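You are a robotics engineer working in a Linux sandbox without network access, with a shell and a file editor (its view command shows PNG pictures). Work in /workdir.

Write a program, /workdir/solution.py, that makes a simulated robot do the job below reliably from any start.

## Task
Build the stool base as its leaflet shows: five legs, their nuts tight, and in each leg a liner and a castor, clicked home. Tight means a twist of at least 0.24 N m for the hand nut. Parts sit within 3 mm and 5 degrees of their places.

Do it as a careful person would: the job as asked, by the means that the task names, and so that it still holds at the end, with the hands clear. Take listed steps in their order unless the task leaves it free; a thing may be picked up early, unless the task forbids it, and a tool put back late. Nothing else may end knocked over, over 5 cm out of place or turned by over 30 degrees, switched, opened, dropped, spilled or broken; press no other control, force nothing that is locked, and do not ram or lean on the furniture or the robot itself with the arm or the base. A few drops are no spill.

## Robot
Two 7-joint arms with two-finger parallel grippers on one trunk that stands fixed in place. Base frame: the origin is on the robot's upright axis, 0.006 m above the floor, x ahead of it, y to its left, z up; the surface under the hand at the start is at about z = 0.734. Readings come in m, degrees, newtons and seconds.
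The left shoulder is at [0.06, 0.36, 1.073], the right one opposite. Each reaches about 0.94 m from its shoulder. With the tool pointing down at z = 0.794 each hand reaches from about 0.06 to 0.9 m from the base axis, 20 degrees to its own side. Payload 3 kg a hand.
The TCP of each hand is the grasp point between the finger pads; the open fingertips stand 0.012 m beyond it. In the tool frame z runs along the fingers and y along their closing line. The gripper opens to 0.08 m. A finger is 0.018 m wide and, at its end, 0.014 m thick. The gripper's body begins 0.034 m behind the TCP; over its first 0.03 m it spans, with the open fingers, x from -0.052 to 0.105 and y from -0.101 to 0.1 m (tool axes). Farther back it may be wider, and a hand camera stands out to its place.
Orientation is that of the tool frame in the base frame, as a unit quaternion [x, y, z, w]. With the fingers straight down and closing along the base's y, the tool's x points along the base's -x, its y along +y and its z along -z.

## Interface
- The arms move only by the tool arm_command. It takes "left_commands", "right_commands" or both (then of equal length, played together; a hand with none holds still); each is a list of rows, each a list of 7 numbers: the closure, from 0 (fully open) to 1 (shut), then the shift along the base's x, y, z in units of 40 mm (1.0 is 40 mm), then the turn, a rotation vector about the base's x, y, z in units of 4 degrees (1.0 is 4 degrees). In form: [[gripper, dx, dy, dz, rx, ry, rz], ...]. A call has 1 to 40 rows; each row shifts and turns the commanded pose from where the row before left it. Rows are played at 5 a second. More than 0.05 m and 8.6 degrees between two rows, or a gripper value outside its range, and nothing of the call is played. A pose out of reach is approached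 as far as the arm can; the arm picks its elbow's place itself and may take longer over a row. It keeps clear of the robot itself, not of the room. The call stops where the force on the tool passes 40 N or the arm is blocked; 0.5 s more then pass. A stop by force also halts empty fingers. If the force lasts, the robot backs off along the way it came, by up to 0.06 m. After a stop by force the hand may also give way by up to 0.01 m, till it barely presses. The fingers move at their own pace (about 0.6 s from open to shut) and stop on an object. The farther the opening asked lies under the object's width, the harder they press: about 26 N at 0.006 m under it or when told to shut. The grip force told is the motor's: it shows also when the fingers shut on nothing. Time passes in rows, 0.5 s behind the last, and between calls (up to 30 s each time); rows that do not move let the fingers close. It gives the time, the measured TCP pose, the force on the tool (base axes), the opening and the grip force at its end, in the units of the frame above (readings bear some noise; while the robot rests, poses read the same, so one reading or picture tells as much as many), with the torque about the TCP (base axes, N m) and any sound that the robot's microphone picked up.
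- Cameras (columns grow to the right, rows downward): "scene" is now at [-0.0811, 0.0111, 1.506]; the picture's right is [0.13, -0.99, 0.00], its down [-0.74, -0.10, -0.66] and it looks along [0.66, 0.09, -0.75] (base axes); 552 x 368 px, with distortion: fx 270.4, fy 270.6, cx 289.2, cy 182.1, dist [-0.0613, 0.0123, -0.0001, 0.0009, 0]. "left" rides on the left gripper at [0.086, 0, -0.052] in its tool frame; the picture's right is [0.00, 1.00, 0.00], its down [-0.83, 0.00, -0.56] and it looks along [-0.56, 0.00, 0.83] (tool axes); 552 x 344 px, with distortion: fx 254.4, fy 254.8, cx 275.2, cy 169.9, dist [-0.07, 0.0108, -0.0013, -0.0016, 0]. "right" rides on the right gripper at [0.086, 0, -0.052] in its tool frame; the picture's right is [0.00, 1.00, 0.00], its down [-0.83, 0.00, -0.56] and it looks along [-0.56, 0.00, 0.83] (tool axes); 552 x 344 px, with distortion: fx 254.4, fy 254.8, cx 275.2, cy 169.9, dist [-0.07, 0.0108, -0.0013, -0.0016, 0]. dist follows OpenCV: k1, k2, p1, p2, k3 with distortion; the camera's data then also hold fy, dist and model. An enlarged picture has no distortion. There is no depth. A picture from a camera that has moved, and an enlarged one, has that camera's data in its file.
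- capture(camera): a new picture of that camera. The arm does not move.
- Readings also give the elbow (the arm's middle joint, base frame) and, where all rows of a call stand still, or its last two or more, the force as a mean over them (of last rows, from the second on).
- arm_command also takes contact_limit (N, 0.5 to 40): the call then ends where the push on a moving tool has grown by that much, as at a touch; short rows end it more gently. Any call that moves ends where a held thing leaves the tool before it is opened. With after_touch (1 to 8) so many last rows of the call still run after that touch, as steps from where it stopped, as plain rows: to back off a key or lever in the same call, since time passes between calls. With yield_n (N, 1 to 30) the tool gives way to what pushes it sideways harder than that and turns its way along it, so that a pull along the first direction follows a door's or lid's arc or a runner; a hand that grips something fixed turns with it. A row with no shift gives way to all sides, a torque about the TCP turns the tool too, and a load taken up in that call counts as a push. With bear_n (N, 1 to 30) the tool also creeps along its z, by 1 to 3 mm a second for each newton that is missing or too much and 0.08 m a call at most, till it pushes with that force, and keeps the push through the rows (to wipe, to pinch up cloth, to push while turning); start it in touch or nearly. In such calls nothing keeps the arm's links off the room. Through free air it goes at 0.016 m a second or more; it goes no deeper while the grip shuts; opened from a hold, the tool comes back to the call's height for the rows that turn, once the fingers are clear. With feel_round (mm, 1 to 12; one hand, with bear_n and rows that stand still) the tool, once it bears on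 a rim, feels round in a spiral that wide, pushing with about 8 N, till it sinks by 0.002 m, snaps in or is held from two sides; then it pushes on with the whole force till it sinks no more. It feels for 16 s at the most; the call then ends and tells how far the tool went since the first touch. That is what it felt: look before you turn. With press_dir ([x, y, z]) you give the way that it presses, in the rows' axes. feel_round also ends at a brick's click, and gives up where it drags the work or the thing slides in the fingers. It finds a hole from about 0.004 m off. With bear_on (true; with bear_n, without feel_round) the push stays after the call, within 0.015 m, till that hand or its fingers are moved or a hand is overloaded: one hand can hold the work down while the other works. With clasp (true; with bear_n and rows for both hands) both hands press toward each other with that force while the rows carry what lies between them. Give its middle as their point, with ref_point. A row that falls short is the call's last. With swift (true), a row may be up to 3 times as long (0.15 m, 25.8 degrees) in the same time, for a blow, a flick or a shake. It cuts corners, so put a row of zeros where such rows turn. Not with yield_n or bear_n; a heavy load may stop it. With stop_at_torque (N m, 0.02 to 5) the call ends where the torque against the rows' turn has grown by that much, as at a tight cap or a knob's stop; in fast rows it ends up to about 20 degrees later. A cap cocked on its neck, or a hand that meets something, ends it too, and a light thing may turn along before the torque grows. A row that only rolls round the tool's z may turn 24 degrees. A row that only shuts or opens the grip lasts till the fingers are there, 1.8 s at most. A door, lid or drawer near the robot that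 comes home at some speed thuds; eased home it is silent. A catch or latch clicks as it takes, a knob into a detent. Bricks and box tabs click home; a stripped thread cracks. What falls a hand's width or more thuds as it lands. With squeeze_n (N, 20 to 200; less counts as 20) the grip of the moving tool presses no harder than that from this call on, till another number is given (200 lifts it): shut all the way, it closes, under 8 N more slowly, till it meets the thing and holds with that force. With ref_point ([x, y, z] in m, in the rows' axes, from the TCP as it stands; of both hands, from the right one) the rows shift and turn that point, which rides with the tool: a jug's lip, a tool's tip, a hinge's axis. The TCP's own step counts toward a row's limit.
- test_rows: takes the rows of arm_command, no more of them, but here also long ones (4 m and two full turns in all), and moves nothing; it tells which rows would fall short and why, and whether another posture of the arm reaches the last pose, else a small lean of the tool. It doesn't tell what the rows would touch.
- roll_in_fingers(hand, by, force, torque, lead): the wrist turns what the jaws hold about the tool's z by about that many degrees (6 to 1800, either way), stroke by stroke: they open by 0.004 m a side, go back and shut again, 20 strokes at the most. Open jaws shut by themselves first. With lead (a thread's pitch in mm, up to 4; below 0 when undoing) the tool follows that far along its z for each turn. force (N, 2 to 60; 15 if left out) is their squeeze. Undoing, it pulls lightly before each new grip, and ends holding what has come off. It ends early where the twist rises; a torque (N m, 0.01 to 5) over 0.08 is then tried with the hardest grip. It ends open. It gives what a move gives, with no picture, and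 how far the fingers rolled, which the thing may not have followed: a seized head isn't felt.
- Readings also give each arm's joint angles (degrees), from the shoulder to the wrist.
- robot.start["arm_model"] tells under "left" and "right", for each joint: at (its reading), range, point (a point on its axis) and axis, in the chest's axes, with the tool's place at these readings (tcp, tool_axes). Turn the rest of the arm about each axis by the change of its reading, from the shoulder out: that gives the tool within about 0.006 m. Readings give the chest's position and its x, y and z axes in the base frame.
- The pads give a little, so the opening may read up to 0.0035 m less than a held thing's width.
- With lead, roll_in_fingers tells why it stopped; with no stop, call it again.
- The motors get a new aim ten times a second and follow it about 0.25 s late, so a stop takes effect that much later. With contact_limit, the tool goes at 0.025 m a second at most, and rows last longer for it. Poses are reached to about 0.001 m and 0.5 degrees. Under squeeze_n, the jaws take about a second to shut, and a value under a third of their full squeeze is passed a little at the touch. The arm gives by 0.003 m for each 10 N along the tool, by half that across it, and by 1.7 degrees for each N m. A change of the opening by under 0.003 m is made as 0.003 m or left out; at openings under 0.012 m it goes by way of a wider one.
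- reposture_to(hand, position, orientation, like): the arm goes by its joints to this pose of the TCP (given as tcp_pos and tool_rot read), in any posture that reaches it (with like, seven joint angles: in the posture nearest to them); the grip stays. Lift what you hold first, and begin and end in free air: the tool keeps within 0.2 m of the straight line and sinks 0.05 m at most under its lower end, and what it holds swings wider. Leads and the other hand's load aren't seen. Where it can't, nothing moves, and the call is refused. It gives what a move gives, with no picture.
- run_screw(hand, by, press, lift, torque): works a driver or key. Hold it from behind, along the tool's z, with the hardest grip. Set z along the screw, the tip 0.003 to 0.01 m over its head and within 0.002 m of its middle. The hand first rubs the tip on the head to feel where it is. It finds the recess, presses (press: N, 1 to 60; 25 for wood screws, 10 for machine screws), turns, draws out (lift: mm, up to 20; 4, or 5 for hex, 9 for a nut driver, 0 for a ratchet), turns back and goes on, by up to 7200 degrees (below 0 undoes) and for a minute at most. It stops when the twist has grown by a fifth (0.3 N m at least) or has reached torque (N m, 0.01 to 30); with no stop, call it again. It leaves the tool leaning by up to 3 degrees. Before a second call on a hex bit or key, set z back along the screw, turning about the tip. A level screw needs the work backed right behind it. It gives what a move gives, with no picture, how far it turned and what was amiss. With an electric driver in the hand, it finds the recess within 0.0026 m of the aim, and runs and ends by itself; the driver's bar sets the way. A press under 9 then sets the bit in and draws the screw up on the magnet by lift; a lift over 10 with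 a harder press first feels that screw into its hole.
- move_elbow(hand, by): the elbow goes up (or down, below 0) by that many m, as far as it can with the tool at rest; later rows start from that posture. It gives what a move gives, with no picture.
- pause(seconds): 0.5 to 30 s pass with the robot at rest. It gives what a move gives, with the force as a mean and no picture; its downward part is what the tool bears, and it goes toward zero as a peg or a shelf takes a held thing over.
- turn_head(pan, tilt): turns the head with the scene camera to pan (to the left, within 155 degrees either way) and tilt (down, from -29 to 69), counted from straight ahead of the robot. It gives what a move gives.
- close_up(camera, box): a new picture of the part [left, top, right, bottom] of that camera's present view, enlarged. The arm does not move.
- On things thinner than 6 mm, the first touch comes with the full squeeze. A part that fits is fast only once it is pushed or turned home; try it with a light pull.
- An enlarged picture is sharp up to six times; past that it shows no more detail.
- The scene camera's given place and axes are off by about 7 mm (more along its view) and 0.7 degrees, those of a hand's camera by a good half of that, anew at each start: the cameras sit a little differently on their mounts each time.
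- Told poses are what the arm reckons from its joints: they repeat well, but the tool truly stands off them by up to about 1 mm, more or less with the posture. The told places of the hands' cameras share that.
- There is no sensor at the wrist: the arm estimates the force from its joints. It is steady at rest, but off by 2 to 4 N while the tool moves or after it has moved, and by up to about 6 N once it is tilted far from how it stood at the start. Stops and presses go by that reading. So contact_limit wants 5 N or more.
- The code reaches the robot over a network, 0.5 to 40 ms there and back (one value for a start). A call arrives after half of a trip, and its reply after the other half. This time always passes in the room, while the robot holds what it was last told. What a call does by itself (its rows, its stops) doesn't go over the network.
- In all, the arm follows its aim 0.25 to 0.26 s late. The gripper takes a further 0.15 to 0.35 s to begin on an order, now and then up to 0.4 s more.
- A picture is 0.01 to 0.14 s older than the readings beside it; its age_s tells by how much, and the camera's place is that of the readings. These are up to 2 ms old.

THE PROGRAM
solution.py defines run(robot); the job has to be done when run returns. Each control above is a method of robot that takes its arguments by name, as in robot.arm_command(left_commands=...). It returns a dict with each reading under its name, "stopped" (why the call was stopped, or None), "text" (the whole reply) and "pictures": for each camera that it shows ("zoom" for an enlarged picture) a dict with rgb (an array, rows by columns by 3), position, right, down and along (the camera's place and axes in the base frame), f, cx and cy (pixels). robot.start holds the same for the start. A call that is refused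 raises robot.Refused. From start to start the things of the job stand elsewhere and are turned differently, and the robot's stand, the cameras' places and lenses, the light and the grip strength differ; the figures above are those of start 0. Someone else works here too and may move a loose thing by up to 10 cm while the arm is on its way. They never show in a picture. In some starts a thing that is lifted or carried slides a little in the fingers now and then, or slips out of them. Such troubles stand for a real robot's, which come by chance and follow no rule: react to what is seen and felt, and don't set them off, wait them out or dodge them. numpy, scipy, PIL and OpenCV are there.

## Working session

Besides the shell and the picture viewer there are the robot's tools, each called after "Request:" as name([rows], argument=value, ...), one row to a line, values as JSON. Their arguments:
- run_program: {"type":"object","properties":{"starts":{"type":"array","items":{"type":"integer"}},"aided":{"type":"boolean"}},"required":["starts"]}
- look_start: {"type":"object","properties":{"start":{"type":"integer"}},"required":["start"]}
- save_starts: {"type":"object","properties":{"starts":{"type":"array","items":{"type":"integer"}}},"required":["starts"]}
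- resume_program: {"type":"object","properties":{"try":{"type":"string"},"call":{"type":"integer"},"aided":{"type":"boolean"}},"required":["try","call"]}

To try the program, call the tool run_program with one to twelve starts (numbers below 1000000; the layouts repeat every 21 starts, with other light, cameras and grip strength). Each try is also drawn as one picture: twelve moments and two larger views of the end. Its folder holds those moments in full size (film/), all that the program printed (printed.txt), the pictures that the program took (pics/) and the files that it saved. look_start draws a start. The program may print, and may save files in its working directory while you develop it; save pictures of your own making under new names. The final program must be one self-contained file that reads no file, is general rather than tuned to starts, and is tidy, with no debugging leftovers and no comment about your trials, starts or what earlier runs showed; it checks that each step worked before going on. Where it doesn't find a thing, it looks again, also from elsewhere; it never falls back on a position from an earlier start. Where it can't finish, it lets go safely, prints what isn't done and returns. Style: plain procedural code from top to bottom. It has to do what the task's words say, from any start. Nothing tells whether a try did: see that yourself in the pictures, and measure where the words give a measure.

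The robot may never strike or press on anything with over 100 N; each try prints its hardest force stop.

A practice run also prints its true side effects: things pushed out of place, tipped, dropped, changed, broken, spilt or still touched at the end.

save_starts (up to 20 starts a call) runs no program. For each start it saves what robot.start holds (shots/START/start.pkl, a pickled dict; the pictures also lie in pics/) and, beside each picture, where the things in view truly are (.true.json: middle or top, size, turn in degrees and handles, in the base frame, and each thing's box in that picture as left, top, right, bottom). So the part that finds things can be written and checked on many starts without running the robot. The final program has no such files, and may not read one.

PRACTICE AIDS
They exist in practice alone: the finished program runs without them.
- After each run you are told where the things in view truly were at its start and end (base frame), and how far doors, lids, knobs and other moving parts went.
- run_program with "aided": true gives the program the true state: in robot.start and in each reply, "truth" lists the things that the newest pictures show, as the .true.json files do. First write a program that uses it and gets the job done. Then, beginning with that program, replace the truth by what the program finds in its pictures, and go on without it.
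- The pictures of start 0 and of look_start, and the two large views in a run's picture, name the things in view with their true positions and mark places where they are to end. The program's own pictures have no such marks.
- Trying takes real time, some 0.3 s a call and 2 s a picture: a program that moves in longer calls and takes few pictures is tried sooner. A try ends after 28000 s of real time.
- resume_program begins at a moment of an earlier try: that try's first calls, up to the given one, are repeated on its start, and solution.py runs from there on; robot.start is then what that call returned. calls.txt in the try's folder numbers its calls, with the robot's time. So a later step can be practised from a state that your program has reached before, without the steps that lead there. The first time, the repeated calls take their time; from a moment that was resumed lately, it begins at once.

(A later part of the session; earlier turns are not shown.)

```bash
cd /workdir/src; cat s5_seats.py s6_survey.py s7_plan.py
```

```text
# ---------------------------------------------------------------- the seats

def base_of(kind, seat):
    """The thing that takes such a part."""
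    return the({"liner": "leg", "castor": "liner"}[kind], seat) if kind in ("liner", "castor") else the("hub")


def mouth(kind, seat):
    """Where the part's nose enters: the top of the stud, of the leg's socket or of the liner."""
    spoke, base = the("hub")["pose"] @ SPOKES[seat], base_of(kind, seat)
    if kind in ("leg", "nut"):
        return spoke @ frame(0.055, 0, 0.06)
    if base is None:
        return spoke @ frame(0.215, 0, 0.048 if kind == "liner" else 0.056)
    return frame(*apply(base["pose"], (0.08, 0, 0.012) if kind == "liner" else (0, 0, 0.004)))


def home(kind, seat, yaw=0):
    return mouth(kind, seat) @ frame(z=-SHAPES[kind]["depth"], yaw=yaw) @ inv(frame(*SHAPES[kind]["nose"]))


def homes(kind, seat):
    return np.array([home(kind, seat, yaw) for yaw in ([0] if kind == "leg" else range(0, 360, 15))])


def proud(part, seat):
    """How far the part's nose is from its home, as a vector."""
    nose = SHAPES[part["kind"]]["nose"]
    return apply(part["pose"], nose) - apply(home(part["kind"], seat), nose)


def seat_of(part):
    """The number of the seat that the part has entered and sits straight in, if any."""
    kind = part["kind"]
    for seat in range(5):
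        off = proud(part, seat)
        askew = kind == "leg" and norm(spot(part) - home(kind, seat)[:3, 3]) > 0.0025 and not the("nut", seat)
        if (base_of(kind, seat) and norm(off[:2]) < 0.005 and -0.012 < off[2] < SHAPES[kind]["depth"] - 0.003
                and part["pose"][2, 2] > 0.98 and not askew):
            return seat
    return None


def leg_room(*seats):
    """The solids of the legs to come."""
    return solids_of([dict(kind="leg", pose=home("leg", seat)) for seat in seats])


# ---------------------------------------------------------------- keeping track of the table

AREAS = [(x, y, 0.02) for y in (0.42, 0.12, -0.3) for x in (-0.13, 0.13)]
FREE = (0.01, 0.01, 0.01, 10, 10, 10)
LEVEL = (0.01, 0.01, 0.01, 0.01, 0.01, 10)


def find_jig(robot):
    """Finds the hub on its jig, and with it how the cameras really sit."""
    park(robot, *HANDS)
    pan, tilt = READINGS["head pan, tilt"]
    for turn in (0, 25, -25):
        if turn:
            note(robot.turn_head(pan=pan + turn, tilt=tilt))
            CAMERAS["scene"]["lens"] = robot.capture(camera="scene")["pictures"]["scene"]
        view = look(robot, "scene", apply(camera_pose(CAMERAS["scene"]["lens"]), UP), 1)
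        hub = find_hub(view, on_level(view, view["centre"][None], 0.75)[0], 0.3, attitudes("hub", False))
        views = [look(robot, "scene", spot(hub) + 0.03 * UP, 0.09)]
        hub = find_hub(views[0], spot(hub), 0.05, attitudes("hub", False))
        if hub["score"] > 0.35:
            break
    else:
        raise Setback("the hub is nowhere to be seen")
    middle, pads = spot(hub) + 0.035 * UP, []
    tiles = [look(robot, "scene", area, 0.16) for area in apply(hub["pose"], AREAS)]
    for hand in HANDS:
        take_turn(robot, hand)
        ahead = frame(*middle, yaw=heading(middle - ARMS[hand]["point"][0]))
        for back, side, z, yaw, lean in ((0.1, -0.05, 0.13, 70, 10), (0.12, 0, 0.1, 0, 0), (0.12, 0, 0.16, 0, 22),
                                         (0.1, 0.05, 0.13, -70, 10), (0.07, 0, 0.12, 180, 30)):
            travel(robot, hand, ahead @ frame(-back, side, z, pitch=-lean) @ upright(yaw=yaw))
            views.append(look(robot, hand, middle, 0.085))
        pads.append(dict(kind="pads", pose=tool(hand), only_in=dict(look(robot, hand, middle, 1), screens=[])))
    THINGS[:] = hub, dict(hub, kind="jig")
    fit_cameras(views, tiles + [pad["only_in"] for pad in pads], pads)


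def look_closely(robot, point, radius, spared=None, seen_from=()):
    """A view from a hand's camera, with a free line of sight and from another side than before."""
    poses = np.array([frame(*point, pitch=lean, yaw=toward) @ upright(yaw=yaw) @ frame(0.02, 0, -0.07 - 0.7 * radius)
                      for lean, toward in [(0, 0), *product((20, 40), range(0, 360, 45))] for yaw in range(0, 360, 30)])
    solids = obstacles(spared)
    unknown = placed(the("jig")["pose"], [box(frame(), 2, 3, 0.13)])
    points = skin(hand_solids(0.08), 0.025)
    for _ in range(5):
        near = distance(apply(poses, points), solids + unknown).min(1) < 0.025
        poses[near] = poses[near] @ frame(0.01, 0, -0.02)
    poses, choices = poses[~near], []
    eyes = (poses @ CAMERAS["left"]["mount"])[:, :3, 3]
    covered = np.mean([hidden(eyes, point + 0.4 * radius * spoke[:3, 0] + 0.005 * UP, solids, 0) for spoke in SPOKES], 0)
    cost = 4 * covered + 3 * (1 + poses[:, 2, 2]) + 10 * (unit(eyes - point)[:, 2] - 0.8) ** 2
    for view in seen_from:
        cost += 10 * np.maximum(unit(eyes - point) @ unit(eye_of(view)[:3, 3] - point) - 0.65, 0)
    for hand in HANDS:
        angles, strain = postures(hand, poses)
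        choices.append(cost + 0.5 * strain + np.abs(angles - joints(hand)).max(1) / 150 + ARMS[hand]["parked"])
    side, best = cheapest(np.array(choices))
    take_turn(robot, HANDS[side])
    travel(robot, HANDS[side], poses[best])
    return look(robot, HANDS[side], point, radius)


def cheapest(costs):
    return np.unravel_index(costs.argmin(), costs.shape)


def find_stem(castor, views):
    """A castor whose wheels stand over a hole has its stem hidden in it; any other shows it."""
    holes = [apply(the("jig")["pose"], (-0.2053 + 0.076 * i, 0.399, 0.024)) for i in range(5)]
    for hole in holes + [spot(t) + 0.004 * UP for t in THINGS if t["kind"] == "liner"]:
        for ahead in np.outer((1, -1), np.cross(castor["pose"][:3, 1], UP)):
            if norm(spot(castor) - hole - 0.013 * ahead - 0.032 * UP) < 0.007 and norm(ahead) > 0.97:
                castor["pose"] = frame(*spot(castor), yaw=heading(ahead))
                return
    sweep_stem(castor, views, others(castor), obstacles(castor))
    fit([castor], views, FREE, others(castor), (0.002, 0.001, 0.001))


def inspect(robot, part):
    """Measures the part from two sides. One that isn't there is struck off the list."""
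    kind, around, views = part["kind"], others(part), []
    for _ in range(2):
        views.append(look_closely(robot, spot(part), SHAPES[kind]["radius"] + 0.02, part, views))
    guesses = [dict(part)] + [locate(kind, view, spot(part), 0.025, around) for view in views]
    if kind == "leg":
        guesses += [dict(guess, pose=guess["pose"] @ frame(yaw=180)) for guess in guesses]
    for guess in guesses:
        fit([guess], views, FREE, around, (0.007, 0.005, 0.003, 0.002, 0.001, 0.001))
    part.update(max(guesses, key=evidence))
    if kind == "nut" and part["pose"][2, 2] < 0:
        part["pose"] = part["pose"] @ frame(roll=180)
    if kind == "castor":
        find_stem(part, views)
    elif part["pose"][2, 2] > 0.96:
        level = dict(part, pose=frame(*spot(part), yaw=heading(part["pose"][:3, 0])))
        fit([level], views, LEVEL, around, (0.003, 0.002, 0.001, 0.001))
        if level["score"] > part["score"] - 0.04:
            part.update(level)
    part.update(sure=True, seat=seat_of(part))
    if part["score"] < SHAPES[kind]["least"] or distance(spot(part)[None], solids_of(parts(around)))[0] < -0.003:
        THINGS[:] = around


def parts(things):
    return [thing for thing in things if thing["kind"] in STEPS]


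def missing(kind):
    return 5 - sum(thing["kind"] == kind for thing in THINGS)


def off_centre(view, point):
    return np.abs(2 * project(view, point) / view["image"].shape[1::-1] - 1).max()


def candidates(kind, views, thorough):
    """What looks like such a part where no part is known, the likeliest first."""
    jig, model, peaks, tried, finds = the("jig")["pose"], SHAPES[kind], [], [], []
    for view in views:
        middle = on_level(view, np.array([view["image"].shape[1::-1]]) / 2, jig[2, 3] + 0.02)[0]
        match, places = search(kind, view, frame(*middle), 0.26, attitudes(kind, False))
        best = match.max(0)
        is_peak = (best == cv2.dilate(best, np.ones((11, 11)))) & (best > 0.13) & in_picture(view, project(view, places))
        peaks += zip(best[is_peak], places[is_peak], [view] * is_peak.sum())
    for _, point, view in sorted(peaks, key=lambda peak: -peak[0]):
        brightness, _ = tone(view, point)
        sight = unit(eye_of(view)[:3, 3] - point)
        ray = point + np.arange(0.06, -0.04, -0.002)[:, None] * sight / sight[2]
        point = ray[np.argmax(distance(ray - model["rest"] * UP, obstacles()) < 0)]
        x, y, _ = apply(inv(jig), point)
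        if (abs(x) > 0.31 or not -0.55 < y < 0.8 or not model["shade"][0] < brightness < model["shade"][1]
                or any(norm(point - other) < 0.02 for other in tried + [spot(t) for t in parts(THINGS)])):
            continue
        tried.append(point)
        find = locate(kind, view, point, 0.012, THINGS, attitudes(kind, kind != "leg"), 4, (0.004,) * 3 + FREE[3:])
        if find["score"] > model["least"] - 0.05 and (thorough or tone(view, spot(find))[1] < 1.5):
            finds.append(find)
        if len(tried) == (20 if thorough else 12):
            break
    return sorted(finds, key=lambda find: -find["score"])


def survey(robot):
    """Checks that the loose parts lie where they did, and looks for the missing: with the head, then the hands."""
    park(robot, *HANDS)
    areas = apply(the("jig")["pose"], AREAS)
    views = [look(robot, "scene", area, 0.16) for area in areas]
    for part in loose(*STEPS):
        seen = dict(part)
        fit([seen], [min(views, key=lambda view: off_centre(view, spot(part)))], (0.001, 0.001, 0.001, 1, 1, 1),
            others(part))
        part["sure"] &= seen["score"] > 0.25 and norm(spot(seen) - spot(part)) < 0.005
    for part in parts(THINGS):
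        if not part["sure"]:
            inspect(robot, part)
    for thorough in (False, True):
        if thorough and any(map(missing, STEPS)):
            views = [look_closely(robot, area, 0.2) for area in areas]
        for kind in filter(missing, ("leg", "castor", "liner", "nut")):
            for find in candidates(kind, views, thorough)[:missing(kind) + 3]:
                if missing(kind) and distance(spot(find)[None], solids_of(parts(THINGS)))[0] > 0:
                    THINGS.append(dict(find, sure=False))
                    inspect(robot, THINGS[-1])


# ---------------------------------------------------------------- planning the grasps

# Ways to come at a grip: turned about the tool's x (the closing fingers set the part right), with a gap, at a cost.
APPROACHES = [(frame(), 0.006, 0), (frame(), 0.0025, 1.5), (frame(roll=15), 0.006, 3), (frame(roll=-15), 0.006, 3)]


def tips_at(place, tilt):
    """The frame of a grip that leans by tilt and whose fingers end at the place."""
    side = np.copysign(0.009, tilt)
    return place @ frame(side * (1 - abs(tilt) / 45) ** 2, pitch=tilt) @ frame(-side, 0, 0.012)


def grip_frames(kind):
    """Where the part can be gripped: frames (y across the fingers, z toward the wrist), widths and costs."""
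    if kind == "leg":
        return [(tips_at(frame(x, 0, -0.009), tilt), 0.032, (x / 0.04) ** 2)
                for x in np.linspace(-0.06, 0.045, 8) for tilt in range(-50, 51, 10)]
    if kind == "castor":
        faces = [(frame(x, pitch=pitch) @ frame(z=back), 0.0448, 80 * back)
                 for x, back in ((-0.013, 0), (0, 0), (0, 0.012)) for pitch in range(0, 360, 10)]
        leans = [(0, quarter + lean) for quarter in range(0, 360, 90) for lean in (30, 38, 45, 52, 60)]
        leans += [(side * 0.0157, side * lean) for side in (-1, 1) for lean in range(0, 181, 15)]
        return faces + [(frame(y=y, pitch=pitch) @ frame(pitch=lean, yaw=90), 0.05, 0.3)
                        for y, lean in leans for pitch in range(0, 180, 15)]
    bottom, width, yaws = ((0.0065, 0.0303, np.arange(22.5, 360, 45)) if kind == "nut"
                           else (0.0026, 0.0255, range(0, 360, 15)))
    ends = [(tips_at(frame(roll=roll, yaw=yaw) @ frame(z=-bottom), tilt), width, 0)
            for roll in (0, 180) for yaw in yaws for tilt in (0, 10, 20, 30, 38, 45, 52)]
    return ends + [(frame(pitch=tilt, yaw=yaw) @ frame(z=0.005), width, 0) for yaw in yaws for tilt in (70, 90, 110)]


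@lru_cache(maxsize=None)
def grips(kind):
    """The tool's poses in the part's frame, the widths, and the costs of carrying and of fitting the part so."""
    model = SHAPES[kind]
    found = [(place @ upright(yaw=yaw), width, cost) for place, width, cost in grip_frames(kind) for yaw in (0, 180)]
    poses, widths, costs = (np.array(column, float) for column in zip(*found))
    for width in set(widths):
        same = np.flatnonzero(widths == width)
        gaps = distance(apply(inv(poses[same]), skin(model["solids"], 0.005)), hand_solids(width + 0.008)).min(1)
        costs[same[gaps < 0.002]] = np.inf
    poses, widths, costs = poses[costs < np.inf], widths[costs < np.inf], costs[costs < np.inf]
    fitting = np.zeros(len(poses))
    if kind == "castor":
        eyes = poses @ CAMERAS["left"]["mount"]
        sight = apply(inv(eyes), model["nose"])
        unseen = hidden(eyes[:, :3, 3], np.array(model["nose"]), model["solids"][:4], 0)
        fitting = 100 * norm((poses[:, :3, 3] - model["nose"])[:, :2], axis=1)
        fitting += 5 * (unseen | (np.abs(sight[:, 1]) > 0.55 * sight[:, 2]))
    return poses, widths, costs, fitting


def way_out(pose):
    """The steepest way off a part that passes between the open fingers."""
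    closing = pose[..., :3, 1]
    return unit(UP - closing * closing[..., 2:])


def stand_off(pose):
    return shifted(pose, 0.045 * way_out(pose) - 0.04 * pose[..., :3, 2])


@lru_cache(maxsize=None)
def hand_skin(width):
    solids = hand_solids(width)
    return skin(solids[:2], 0.005), skin(solids[2:4], 0.007), skin(solids[4:9], 0.016), skin(solids[9:], 0.03)


def effort(poses, widths, solids):
    """What it costs each hand to work at these tool poses: infinitely much where it can't."""
    shape, widths, poses = poses.shape[:-2], np.broadcast_to(widths, poses.shape[:-2]).ravel(), poses.reshape(-1, 4, 4)
    lean, slant = np.degrees(np.arccos(-poses[:, 2, 2].clip(-1, 1))), np.abs(poses[:, 2, 1])
    costs = np.tile(np.where((lean < 62) & (slant < 0.55), (lean / 50) ** 1.3 + 2 * slant, np.inf), (2, 1))
    for failed in FAILED:
        costs += 2 * np.exp(-(norm((poses - failed)[:, :3] * (1.5, 1.5, 1.5, 30), axis=(1, 2))) ** 2)
    for (side, hand), targets in product(enumerate(HANDS), (poses, stand_off(poses))):
        stretch = norm(targets[:, :3, 3] - ARMS[hand]["point"][0], axis=1)
        costs[side] += np.where(stretch < 1.02, np.maximum(stretch - 0.7, 0), np.inf)
        open_ = costs[side] < np.inf
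        if open_.any():
            costs[side, open_] += postures(hand, targets[open_])[1] / 2
    for width in set(widths):
        for points, (least, ample) in zip(hand_skin(width), ((-0.0005, 0.001), (0.001, 0.006), *[(0.007, 0.02)] * 2)):
            open_ = (costs.min(0) < np.inf) & (widths == width)
            if open_.any():
                gaps = distance(apply(poses[open_], points), solids, ample).min(1)
                costs[:, open_] += np.where(gaps < least, np.inf, (ample - gaps) / (ample - least))
    return costs.reshape(2, *shape)


def picking(part):
    """For each hand and grip: the cost of picking the part up, and the best approach."""
    poses, widths, costs, _ = grips(part["kind"])
    solids = obstacles(part)
    ways = np.array([effort(part["pose"] @ poses @ turn, widths + 2 * gap, solids) + costs + extra
                     for turn, gap, extra in APPROACHES[:4 if part["kind"] in ("leg", "castor") else 2]])
    return ways.min(0), ways.argmin(0)


def setting(part, goals, wanted):
    """For each hand, goal and wanted grip: the cost of having the part there."""
    poses, widths, _, _ = grips(part["kind"])
    costs = np.full((2, len(goals), len(poses)), np.inf)
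    costs[..., wanted] = effort(goals[:, None] @ poses[wanted], widths[wanted] + 0.012, obstacles(part))
    return costs


def resting_places(part):
    """Free spots where the part is in no leg's way. For each, the poses in which it may lie there."""
    jig, kind = the("jig"), part["kind"]
    rests = {"leg": [frame(z=0.012)], "nut": [frame(z=0.0085)], "liner": [frame(z=0.02), frame(z=0.013, pitch=90)],
             "castor": [frame(z=0.0224, roll=90), frame(z=0.0224, roll=-90)]}[kind]
    grid = [*product(np.arange(-0.19, 0.15, 0.015), np.arange(-0.4, 0.22, 0.015), [0]),
            *product(np.arange(-0.22, -0.13, 0.02), np.arange(0.52, 0.68, 0.02), [TABLE_Z])]
    points = apply(jig["pose"], grid)
    solids = solids_of([jig])[1:] + solids_of(others(part, jig)) + leg_room(*range(5))
    room = distance(points + 0.024 * UP, solids, 0.09)
    room -= 0.03 * norm(points - spot(jig) + (0.15, 0, 0), axis=1)
    body, places = skin(SHAPES[kind]["solids"], 0.01), []
    while room.max() > 0.03 and len(places) < 8:
        point = points[room.argmax()]
        room[norm(points - point, axis=1) < 0.11] = 0
        poses = np.array([frame(*point, yaw=yaw) @ rest for rest in rests for yaw in range(0, 360, 30)])
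        places.append(poses[distance(apply(poses, body), solids).min(1) > 0.014])
    return [poses for poses in places if len(poses)]


def plan_direct(part, seat, picks):
    """The cheapest way to take the part to its seat in one go."""
    goals = homes(part["kind"], seat)
    costs = picks + setting(part, goals, picks.min(0) < np.inf).min(1) + grips(part["kind"])[3]
    side, grip = cheapest(costs)
    return dict(cost=costs.min(), side=side, grip=grip, seat=seat, goals=goals)


def plan_halt(part, picks, finishes, seats):
    """The cheapest halt, on a free spot or in one of these seats, from which a finishing grip can be had."""
    kind, best = part["kind"], dict(cost=np.inf)
    wanted = (picks.min(0) < picks.min() + 3) | (finishes.min(0) < finishes.min() + 3)
    for seat, goals in [(None, poses) for poses in resting_places(part)] + [(s, homes(kind, s)[::2]) for s in seats]:
        there = setting(part, goals, wanted)
        first = there + picks[:, None] + (0 if seat is None else 1 + grips(kind)[3])
        costs = 1.5 + first + (there + finishes[:, None]).min((0, 2)).clip(None, 20)[:, None]
        side, goal, grip = cheapest(costs)
        if costs.min() < best["cost"]:
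            best = dict(cost=costs.min(), side=side, grip=grip, seat=seat, goals=goals[goal:goal + 1])
    return best


def in_the_way(seat, margin):
    return [part for part in loose(*STEPS)
            if distance(skin(solids_of([part]), 0.005) + 0.01 * UP, leg_room(seat), 0.05).min() < margin]


def plan(kind, seat, margin):
    """The next move toward having such a part in the seat. What lies within the margin of a leg's place goes first."""
    blockers = in_the_way(seat, margin) if kind == "leg" else []
    clearing = [part["kind"] for part in blockers] not in ([], ["leg"])
    moves, options = [], [(part, *picking(part)) for part in blockers or loose(kind)]
    options = sorted((option for option in options if option[1].min() < np.inf), key=lambda option: option[1].min())
    for halting, (part, picks, approaches) in product((True,) if clearing else (False, True), options):
        if halting and min([move["cost"] for move in moves], default=np.inf) < 7:
            break
        if halting:
            _, _, carrying, fitting = grips(part["kind"])
            finishes, spare = np.tile(carrying + fitting, (2, 1)), []
            if not clearing:
                finishes += setting(part, homes(kind, seat), fitting < np.inf).min(1)
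                spare = [s for s in range(5) if kind in ("leg", "castor") and base_of(kind, s) and not the(kind, s)
                         and s != seat and not (kind == "leg" and in_the_way(s, margin))]
            move = plan_halt(part, picks, finishes, spare) if finishes.min() < np.inf else dict(cost=np.inf)
        else:
            move = plan_direct(part, seat, picks)
        if move["cost"] < np.inf:
            moves.append(dict(move, part=part, approach=APPROACHES[approaches[move["side"], move["grip"]]]))
    if not moves:
        raise Setback(f"no way was found to bring a {kind} there")
    return min(moves, key=lambda move: move["cost"])
```

```bash
cd /workdir/src; cat s8_skills.py s9_run.py; cd ../dev; cat log.py x3.py build.sh o
```

```text
# ---------------------------------------------------------------- handling the parts

def confirm(robot, hand, part):
    """Looks from where the hand is whether the part is where it should be, and refines its pose."""
    model, seen = SHAPES[part["kind"]], dict(part)
    fit([seen], [look(robot, hand, spot(part), model["radius"] + 0.008)], (0.001, 0.001, 0.0003, 0.2, 0.2, 1),
        others(part))
    part["sure"] = seen["score"] > 0.75 * model["least"] and norm(spot(seen) - spot(part)) < 0.004
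    if part["sure"]:
        part["pose"] = seen["pose"]
    return part["sure"]


def come_over(robot, hand, part, pose, width):
    """Brings the open hand over the part for a last look. Gives the tool pose corrected by that."""
    grip = inv(part["pose"]) @ pose
    take_turn(robot, hand)
    travel(robot, hand, stand_off(pose))
    jaws(robot, hand, width)
    if not confirm(robot, hand, part):
        raise Setback(f"the {part['kind']} is not where it was")
    return part["pose"] @ grip


def come_down(robot, hand, pose):
    glide(robot, hand, shifted(pose, 0.04 * way_out(pose)))
    if not glide(robot, hand, shifted(pose, 0.003 * way_out(pose)), 0.005, contact_limit=8):
        FAILED.append(pose)
        back_off(robot, hand)
        raise Setback("the hand met something on its way down")
    trim(robot, hand, shifted(pose, 0.003 * way_out(pose)))
    play(robot, hand, [np.r_[-0.003 * way_out(pose), 0, 0, 0]])


def back_off(robot, hand):
    pose = tool(hand)
    glide(robot, hand, shifted(pose, 0.045 * way_out(pose)), 0.01)
    glide(robot, hand, stand_off(pose))


def grasp(robot, hand, part, grip, approach):
    poses, widths, _, _ = grips(part["kind"])
    turn, gap, _ = approach
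    pose = come_over(robot, hand, part, part["pose"] @ poses[grip] @ turn, widths[grip] + 2 * gap)
    come_down(robot, hand, pose)
    jaws(robot, hand, 0, squeeze_n=200)
    if abs(opening(hand) - widths[grip]) > 0.005:
        FAILED.append(pose)
        part["sure"] = False
        jaws(robot, hand, widths[grip] + 2 * gap)
        back_off(robot, hand)
        raise Setback(f"the fingers did not get the {part['kind']}")
    ARMS[hand].update(load=part, hold=inv(poses[grip]), width=widths[grip], source=part["pose"])


def lift(robot, hand):
    pose, part = tool(hand), ARMS[hand]["load"]
    if not glide(robot, hand, shifted(pose, 0.045 * UP), 0.005, contact_limit=12):
        FAILED.append(pose)
        push(robot, hand, pose, 5)
        let_go(robot, hand)
        raise Setback(f"the {part['kind']} is caught")
    part["seat"] = None
    glide(robot, hand, stand_off(pose))


def let_go(robot, hand):
    """Opens the hand, backs off and sees where the part has come to rest."""
    arm = ARMS[hand]
    part, arm["load"] = arm["load"], None
    jaws(robot, hand, arm["width"] + 0.012)
    back_off(robot, hand)
    if confirm(robot, hand, part) and seat_of(part) is not None:
        part["seat"] = seat_of(part)
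    else:
        inspect(robot, part)


def measure_hold(robot, hand):
    """Finds how the part sits in the fingers. Gives by how much its nose had moved."""
    arm, pose = ARMS[hand], tool(hand)
    part, model = arm["load"], SHAPES[arm["load"]["kind"]]
    if opening(hand) < 0.008:
        THINGS[:], arm["load"] = others(part), None
        raise Setback(f"the {part['kind']} has slipped out of the fingers")
    view = look(robot, hand, spot(part), model["radius"] + 0.006)
    guesses = []
    for x, z, pitch in product((0, -0.005, 0.005), (0, -0.005, 0.005), (0, -10, 10)):
        guesses.append(dict(part, pose=pose @ frame(x, 0, z, pitch=pitch) @ arm["hold"]))
        fit(guesses[-1:], [view], (0.002, 0.001, 0.002, 2, 5, 2), [], axes=pose[:3, :3])
    best = max(guesses, key=evidence)
    best = guesses[0] if guesses[0]["score"] > best["score"] - 0.02 else best
    if best["score"] < 0.6 * model["least"]:
        raise Setback(f"the {part['kind']} sits wrong in the fingers")
    slip = norm(apply(best["pose"], model["nose"]) - apply(part["pose"], model["nose"]))
    part.update(best)
    arm["hold"] = inv(pose) @ part["pose"]
    return slip


def push(robot, hand, target, force):
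    """Goes straight down toward the pose till the tool bears with that force, and eases off again.

    The arm's give would push the tool outward, so the aim leans inward and yields to side forces.
    Gives how far the tool stayed short of the pose.
    """
    arm, rest = ARMS[hand], np.array(READINGS[hand + "_ft_force"])
    inward = unit(arm["point"][0, :2] - target[:2, 3])
    give = (tool(hand) - arm["aim"])[2, 3]
    for _ in range(40):
        load = READINGS[hand + "_ft_force"] - rest
        if load[2] > force or norm(load) > force + 5 or (tool(hand) - target)[2, 3] < -0.003:
            break
        growth = (tool(hand) - arm["aim"])[2, 3] - give
        give += growth
        aside = 0.35 * growth * inward * (load[2] > 2.5) + (load - load.clip(-2, 2))[:2] / 4000
        stride = np.clip((force - load[2]) / 2000, 0.001, 0.003)
        if play(robot, hand, [np.r_[aside, -stride, 0.5 * twist_to(tool(hand), target)[3:]]])["stopped"]:
            break
    short = (tool(hand) - target)[2, 3]
    glide(robot, hand, tool(hand), 0.008)
    return short


def put(robot, hand, goals, seat=None):
    """Takes the held part to the handiest of these poses. For a seat it aims by sight, and tries again if it misses."""
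    arm = ARMS[hand]
    part, clicks = arm["load"], READINGS["clicks"]
    kind, depth = part["kind"], 0 if seat is None else SHAPES[part["kind"]]["depth"]
    misses = [0 * UP] * 2 + [0.0013 * spoke[:3, 0] for spoke in SPOKES]
    for _ in range(10):
        poses = goals @ inv(arm["hold"])
        costs = effort(shifted(poses, 0.003 * UP), arm["width"] + 0.012, obstacles(part))[HANDS.index(hand)]
        if costs.min() == np.inf or not misses:
            break
        goal, views = goals[costs.argmin()], []
        travel(robot, hand, stand_off(shifted(poses[costs.argmin()], (depth - 0.01) * UP)))
        for heights in (0.03, 0.006), (0.003,):
            if measure_hold(robot, hand) > 0.005:
                glide(robot, hand, shifted(tool(hand), 0.02 * UP))
                break
            if seat is not None:
                change = sight_seat(robot, hand, kind, seat, views)
                goal, goals = change @ goal, change @ goals
            target = shifted(goal @ inv(arm["hold"]), misses[0])
            for height in heights:
                glide(robot, hand, shifted(target, (depth + height) * UP), 0.01)
        else:
            trim(robot, hand, shifted(target, (depth + 0.003) * UP))
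            short = push(robot, hand, target, 28 if depth and kind in ("liner", "castor") else 6)
            if seat is None or short < 0.6 * depth:
                part["fast"] = kind == "castor" and READINGS["clicks"] > clicks
                part["pose"] = shifted(goal, max(short, 0) * UP)
                let_go(robot, hand)
                return
            misses.pop(0)
            glide(robot, hand, shifted(tool(hand), (depth + 0.02 - short) * UP), 0.005)
    FAILED.append(poses[costs.argmin()])
    raise Setback(f"the {kind} could not be set in place")


def sight_seat(robot, hand, kind, seat, views):
    """Adds a view of the seat and fits its place anew. Gives the change."""
    base, before = base_of(kind, seat), mouth(kind, seat)
    views.append(look(robot, hand, before[:3, 3], 0.085 if base["kind"] == "hub" else 0.025))
    views[-1]["screens"] += solids_of([ARMS[hand]["load"]])
    seen = dict(base)
    fit([seen], views, (0.001, 0.001, 0.0003, 0.01, 0.01, 0.3), others(base, ARMS[hand]["load"]),
        (0.003, 0.002, 0.001, 0.001))
    if seen["score"] > 0.3:
        base["pose"] = seen["pose"]
    return mouth(kind, seat) @ inv(before)


def carry_out(robot, move):
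    hand, part = HANDS[move["side"]], move["part"]
    grasp(robot, hand, part, move["grip"], move["approach"])
    lift(robot, hand)
    put(robot, hand, move["goals"], move["seat"])


def handiest(poses, width, spared):
    """The hand and the one of these tool poses that cost least."""
    costs = effort(poses, width, obstacles(spared))
    if costs.min() == np.inf:
        raise Setback(f"no hand gets at the {spared['kind']}")
    side, best = cheapest(costs)
    return HANDS[side], poses[best]


def roll(robot, hand, angle, stride, **options):
    """Turns the tool about its own axis. Gives how far it got."""
    count, before = int(np.ceil(abs(angle) / stride)) or 1, joints(hand)[6]
    step = np.r_[0, 0, 0, np.radians(angle / count) * ARMS[hand]["aim"][:3, 2]]
    return joints(hand)[6] - before if play(robot, hand, [step] * count, **options)["stopped"] else angle


def tighten(robot, nut):
    """Spins the nut down with a light grip; then, with a firm one, it has to stand a slow twist of 0.35 N m."""
    middle = frame(*spot(nut), yaw=heading(nut["pose"][:3, 0]))
    poses = np.array([middle @ upright(z=0.006, yaw=yaw) for yaw in np.arange(22.5, 360, 45)])
    hand, _ = handiest(poses, 0.041, nut)
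    wound_back = poses[np.abs(postures(hand, poses)[0][:, 6] + 180).argmin()]
    come_down(robot, hand, come_over(robot, hand, nut, wound_back, 0.041))
    lowest, turned, snug = spot(the("hub"))[2] + 0.06, 0, False
    for _ in range(18):
        jaws(robot, hand, 0, squeeze_n=200 if snug else 20)
        if not snug:
            play(robot, hand, [np.r_[0, 0, np.clip(lowest - tool(hand)[2, 3], -0.001, 0), 0, 0, 0]])
        angle, stride = (15, 1.5) if snug else (270 - turned, 22.5)
        turned += roll(robot, hand, angle, stride, stop_at_torque=0.35 if snug else 0.25)
        resisted = "torque" in str(READINGS["stopped"])
        nut["fast"], snug = snug and resisted, resisted
        jaws(robot, hand, 0.041)
        if nut["fast"]:
            break
        turned += roll(robot, hand, -min(turned, 20) if snug else -turned, 22.5)
    nut["pose"] = frame(*tool(hand)[:2, 3], lowest - 0.006)
    back_off(robot, hand)
    inspect(robot, nut)
    nut["fast"] &= nut["seat"] is not None and proud(nut, nut["seat"])[2] < -0.006


def press_liner(robot, liner):
    """Presses the liner home with the shut fingers."""
    poses = np.array([tips_at(frame(*spot(liner) + 0.004 * UP, yaw=yaw), tilt) @ upright(yaw=side)
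                      for yaw in range(0, 360, 15) for tilt in (0, 25, 35, 45, 52) for side in (0, 180)])
    hand, pose = handiest(poses, 0.0, liner)
    pose = come_over(robot, hand, liner, pose, 0.04)
    jaws(robot, hand, 0)
    come_down(robot, hand, shifted(pose, 0.003 * UP))
    way = proud(liner, liner["seat"])[2] * UP
    short = push(robot, hand, shifted(pose, -way), 31)
    liner["pose"] = shifted(liner["pose"], max(short, 0) * UP - way)
    back_off(robot, hand)
    jaws(robot, hand, 0.04)
    if not confirm(robot, hand, liner):
        inspect(robot, liner)
    liner["fast"] = liner["seat"] is not None and proud(liner, liner["seat"])[2] < 0.002


def press_castor(robot, castor):
    """Grips the castor anew, as squarely over its stem as can be, and presses till it clicks."""
    picks, approaches = picking(castor)
    picks += 300 * norm((grips("castor")[0][:, :3, 3] - SHAPES["castor"]["nose"])[:, :2], axis=1)
    if picks.min() == np.inf:
        raise Setback("no hand gets at the castor")
    (side, grip), clicks = cheapest(picks), READINGS["clicks"]
    hand = HANDS[side]
    grasp(robot, hand, castor, grip, APPROACHES[approaches[side, grip]])
    goal = home("castor", castor["seat"], heading(castor["pose"][:3, 0]))
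    push(robot, hand, goal @ inv(ARMS[hand]["hold"]), 31)
    castor.update(pose=goal, fast=READINGS["clicks"] > clicks)
    if not castor["fast"]:
        FAILED.append(tool(hand))
    let_go(robot, hand)


def put_aside(robot, hand):
    """Frees the hand: the part goes on a free spot or back where it came from, or else down where it is."""
    arm = ARMS[hand]
    try:
        put(robot, hand, np.concatenate([*resting_places(arm["load"]), [arm["source"]]]))
    except Setback:
        if arm["load"]:
            glide(robot, hand, shifted(tool(hand), (spot(the("jig")) - tool(hand)[:3, 3]) * UP), 0.005, contact_limit=6)
            let_go(robot, hand)


# ---------------------------------------------------------------- the job

ORDER = (2, 3, 4, 1, 0)   # the far seats first, so that nothing has to be reached over


def is_done(kind, seat):
    part = the(kind, seat)
    return part is not None and (kind == "leg" or part.get("fast", False))


def fill_seat(robot, kind, seat):
    """Brings such a part to the seat and makes it fast."""
    setbacks = 0
    for _ in range(12):
        try:
            for hand in HANDS:
                if ARMS[hand]["load"]:
                    put_aside(robot, hand)
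            if is_done(kind, seat) or setbacks > 5:
                return
            if not the("jig").get("sure") or missing(kind) and not loose(kind) and not the(kind, seat):
                survey(robot)
                the("jig")["sure"] = True
            if not the(kind, seat):
                carry_out(robot, plan(kind, seat, 0.008 + 0.006 * setbacks))
            elif not is_done(kind, seat):
                {"nut": tighten, "liner": press_liner, "castor": press_castor}[kind](robot, the(kind, seat))
        except Setback as setback:
            print(f"{kind} {seat + 1}: {setback}")
            setbacks += 1
            the("jig")["sure"] = False


def run(robot):
    read_start(robot.start)
    try:
        find_jig(robot)
    except Setback as setback:
        print(f"Nothing is done: {setback}.")
        return
    for step, kind in enumerate(STEPS):
        the("jig")["sure"] = False
        for seat in ORDER:
            if all(is_done(earlier, seat) for earlier in STEPS[:step]):
                fill_seat(robot, kind, seat)
    park(robot, *HANDS)
    undone = [f"{kind} {seat + 1}" for kind in STEPS for seat in range(5) if not is_done(kind, seat)]
    print("Not done: " + ", ".join(undone) if undone else "The stool base is built.")


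import pickle,time,traceback
np.set_printoptions(precision=1,suppress=True,linewidth=200)
LOG=[]; OUT=open('out.txt','w'); TRUTH={}
KN={'stool leg':'leg','hand nut':'nut','socket liner':'liner','new castor':'castor'}
MID=dict(castor=(0,0,-.0135),liner=(0,0,-.008),leg=(0,0,0),nut=(0,0,0))
_print=print
def say(*a): _print('%6.1f'%READINGS.get('t',0),'#%d'%CALLS[0],*a,file=OUT,flush=True)
CALLS=[0]; NPIC=[0]
class Spy:
    def __init__(s,r): s.r=r; s.start=r.start; s.Refused=r.Refused
    def __getattr__(s,n):
        def f(**k):
            CALLS[0]+=1
            try: o=getattr(s.r,n)(**k)
            except s.Refused as e: say('REFUSED',n,str(e)[:150]); raise
            if n=='close_up': TRUTH['now']=o.get('truth'); TRUTH['rgb']=o['pictures']['zoom']['rgb']
            if o.get('stopped') and 'asked' not in o['stopped']: say('STOP',n,o['stopped'][:150])
            for l in o['text'].split('\n'):
                if 'heard' in l or 'out of reach' in l: say('TEXT',l[:150])
            return o
        return f
def slim(t): return {k:v for k,v in t.items() if k not in('only_in','views')}
def state(): return dict(things=[slim(t) for t in THINGS],errors={c:CAMERAS[c]['error'] for c in CAMERAS},readings={k:v for k,v in READINGS.items() if k not in('pictures','arm_model','truth','text')})
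_look=look
def look(robot,camera,point,radius):
    v=_look(robot,camera,point,radius); v['id']=len(LOG)
    LOG.append(dict({k:x for k,x in v.items() if k!='image'},jpg=cv2.imencode('.png',TRUTH['rgb'])[1],truth=TRUTH['now'],point=point,radius=radius,call=CALLS[0],**state())); return v
def err(t):
    p=apply(t['pose'],MID[t['kind']]); T=[x for x in TRUTH.get('now') or [] if KN.get(x['name'])==t['kind']]
    if not T: return ''
    x=min(T,key=lambda x:norm(x['centre']-p)); return 'err %s tilt %.0f/%s'%((p-x['centre'])*1000,np.degrees(np.arccos(t['pose'][2,2].clip(-1,1))),x['tilt'])
def where(t): return apply(inv(the('jig')['pose']),spot(t))*1000
_inspect=inspect
def inspect(robot,part):
    p=spot(part); s0=part.get('score',0); _inspect(robot,part)
    say('inspect v%d'%(len(LOG)-2),part['kind'],where(part).round(),'score %.2f>%.2f'%(s0,part['score']),'moved %.0f'%(norm(spot(part)-p)*1000),'seat',part['seat'],'' if any(t is part for t in THINGS) else 'GONE',err(part))
def dump():
    LOG.append(state()); pickle.dump(LOG,open('log.pkl','wb')); LOG.pop()
def finish(robot):
    pickle.dump(robot.start,open('start.pkl','wb')); dump(); robot.turn_head(pan=150,tilt=-20); robot.capture(camera='scene')
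    for h in HANDS:
        try: travel(robot,h,upright(.35,.62 if h=='left' else -.62,1.1,90 if h=='left' else -90)@frame(pitch=-30)); robot.capture(camera=h)
        except Exception: pass
def tw(t): return np.r_[t[:3]*1000,np.degrees(t[3:])]
def desc(T): return 'lean %.0f cam%+.1f slant %.0f'%(np.degrees(np.arccos(-T[2,2].clip(-1,1))),T[2,0],np.degrees(np.arcsin(T[2,1])))
_confirm=confirm
def confirm(robot,hand,part):
    p=part['pose']; r=_confirm(robot,hand,part); say('  confirm v%d'%(len(LOG)-1),part['kind'],r,'score %.2f'%LASTFIT[0]['score'],tw(twist_to(p,LASTFIT[0]['pose'])),err(part)); return r
LASTFIT=[None]; _fit=fit
def fit(things,*a,**k): _fit(things,*a,**k); LASTFIT[0]=things[0]
_measure_hold=measure_hold
def measure_hold(robot,hand):
    h=ARMS[hand]['hold']; part=ARMS[hand]['load']; r=_measure_hold(robot,hand)
    say('  hold v%d'%(len(LOG)-1),'score %.2f n%d'%(part['score'],part['seen']),tw(twist_to(h,ARMS[hand]['hold'])),'open',opening(hand),err(part)); return r
_sight_seat=sight_seat
def sight_seat(robot,hand,kind,seat,views):
    m=mouth(kind,seat); r=_sight_seat(robot,hand,kind,seat,views); say('  sight v%d'%(len(LOG)-1),'score %.2f n%d'%(LASTFIT[0]['score'],LASTFIT[0]['seen']),tw(twist_to(m,mouth(kind,seat)))[[0,1,2,5]]); return r
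TRACE=[]; _play=play
def play(robot,hand,steps,**k):
    r=_play(robot,hand,steps,**k); TRACE.append((tool(hand),np.r_[r[hand+'_ft_force'],r[hand+'_moment']],opening(hand))); return r
_push=push; PUSHES=[]
def push(robot,hand,target,force):
    f0=np.r_[READINGS[hand+'_ft_force'],READINGS[hand+'_moment']]; TRACE[:]=[(tool(hand),f0,opening(hand))]; r=_push(robot,hand,target,force)
    A=np.array([np.r_[tw(twist_to(target,t)),f-f0,o*1000] for t,f,o in TRACE]); PUSHES.append(A)
    say('  push p%d short %.1f'%(len(PUSHES)-1,r*1000),'from',A[0,:2],'end',A[-2,:6],'F',A[-2,6:9],'open',A[-2,-1].round(1),' '.join('%.0f:%.0f'%(a[2],a[8]) for a in A[1:-1] if a[8]>2.5)); return r
_plan=plan
def plan(kind,seat,margin):
    t=time.time(); m=_plan(kind,seat,margin); p=m['part']; G=grips(p['kind']); g=G[0][m['grip']]
    say('PLAN',kind,seat,p['kind'],where(p).round(),HANDS[m['side']],'cost %.1f'%m['cost'],'grip',(g[:3,3]*1000).round(),'%.0f'%(G[1][m['grip']]*1000),m['approach'][2],desc(p['pose']@g),'->',m['seat'],desc(m['goals'][0]@g),'%.0fs'%(time.time()-t)); return m
_roll=roll
def roll(robot,hand,angle,stride,**k):
    r=_roll(robot,hand,angle,stride,**k)
    if angle>0: say('    roll %.0f of %.0f'%(r,angle),'q7',joints(hand)[6],READINGS[hand+'_ft_force'],READINGS[hand+'_moment'][2],opening(hand),str(READINGS['stopped'])[:40])
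    return r
def print(*a): say('PRINT',*a); _print(*a)
_fill_seat=fill_seat; T0=time.time(); LIMIT=3000
def fill_seat(robot,kind,seat):
    if time.time()-T0>LIMIT: raise TimeoutError('dev limit')
    _fill_seat(robot,kind,seat); say('DONE' if is_done(kind,seat) else 'UNDONE',kind,seat,'wall %.0f'%(time.time()-T0))
_run=run
def run(robot):
    robot=Spy(robot)
    try: _run(robot)
    except Exception: print(traceback.format_exc()[-600:])
    pickle.dump(PUSHES,open('push.pkl','wb')); finish(robot)
ORDER=(2,0); LIMIT=1500
#!/bin/sh
cat /workdir/src/s[1-9]*.py "$@" > /workdir/solution.py; python3 -m py_compile /workdir/solution.py; wc -l /workdir/solution.py
#!/bin/sh
# usage: o run [grep pattern]
sed 's/  */ /g; s/\[ /[/g; s/\. / /g; s/\.\]/]/g; s/ \]/]/g; s/^ //; s/-0\([] ]\)/0\1/g; s/score //; s/slant 0 //g' /workdir/runs/$1*/out.txt | cut -d' ' -f2- | grep -E "${2:-.}" | cut -c1-${3:-200}
```

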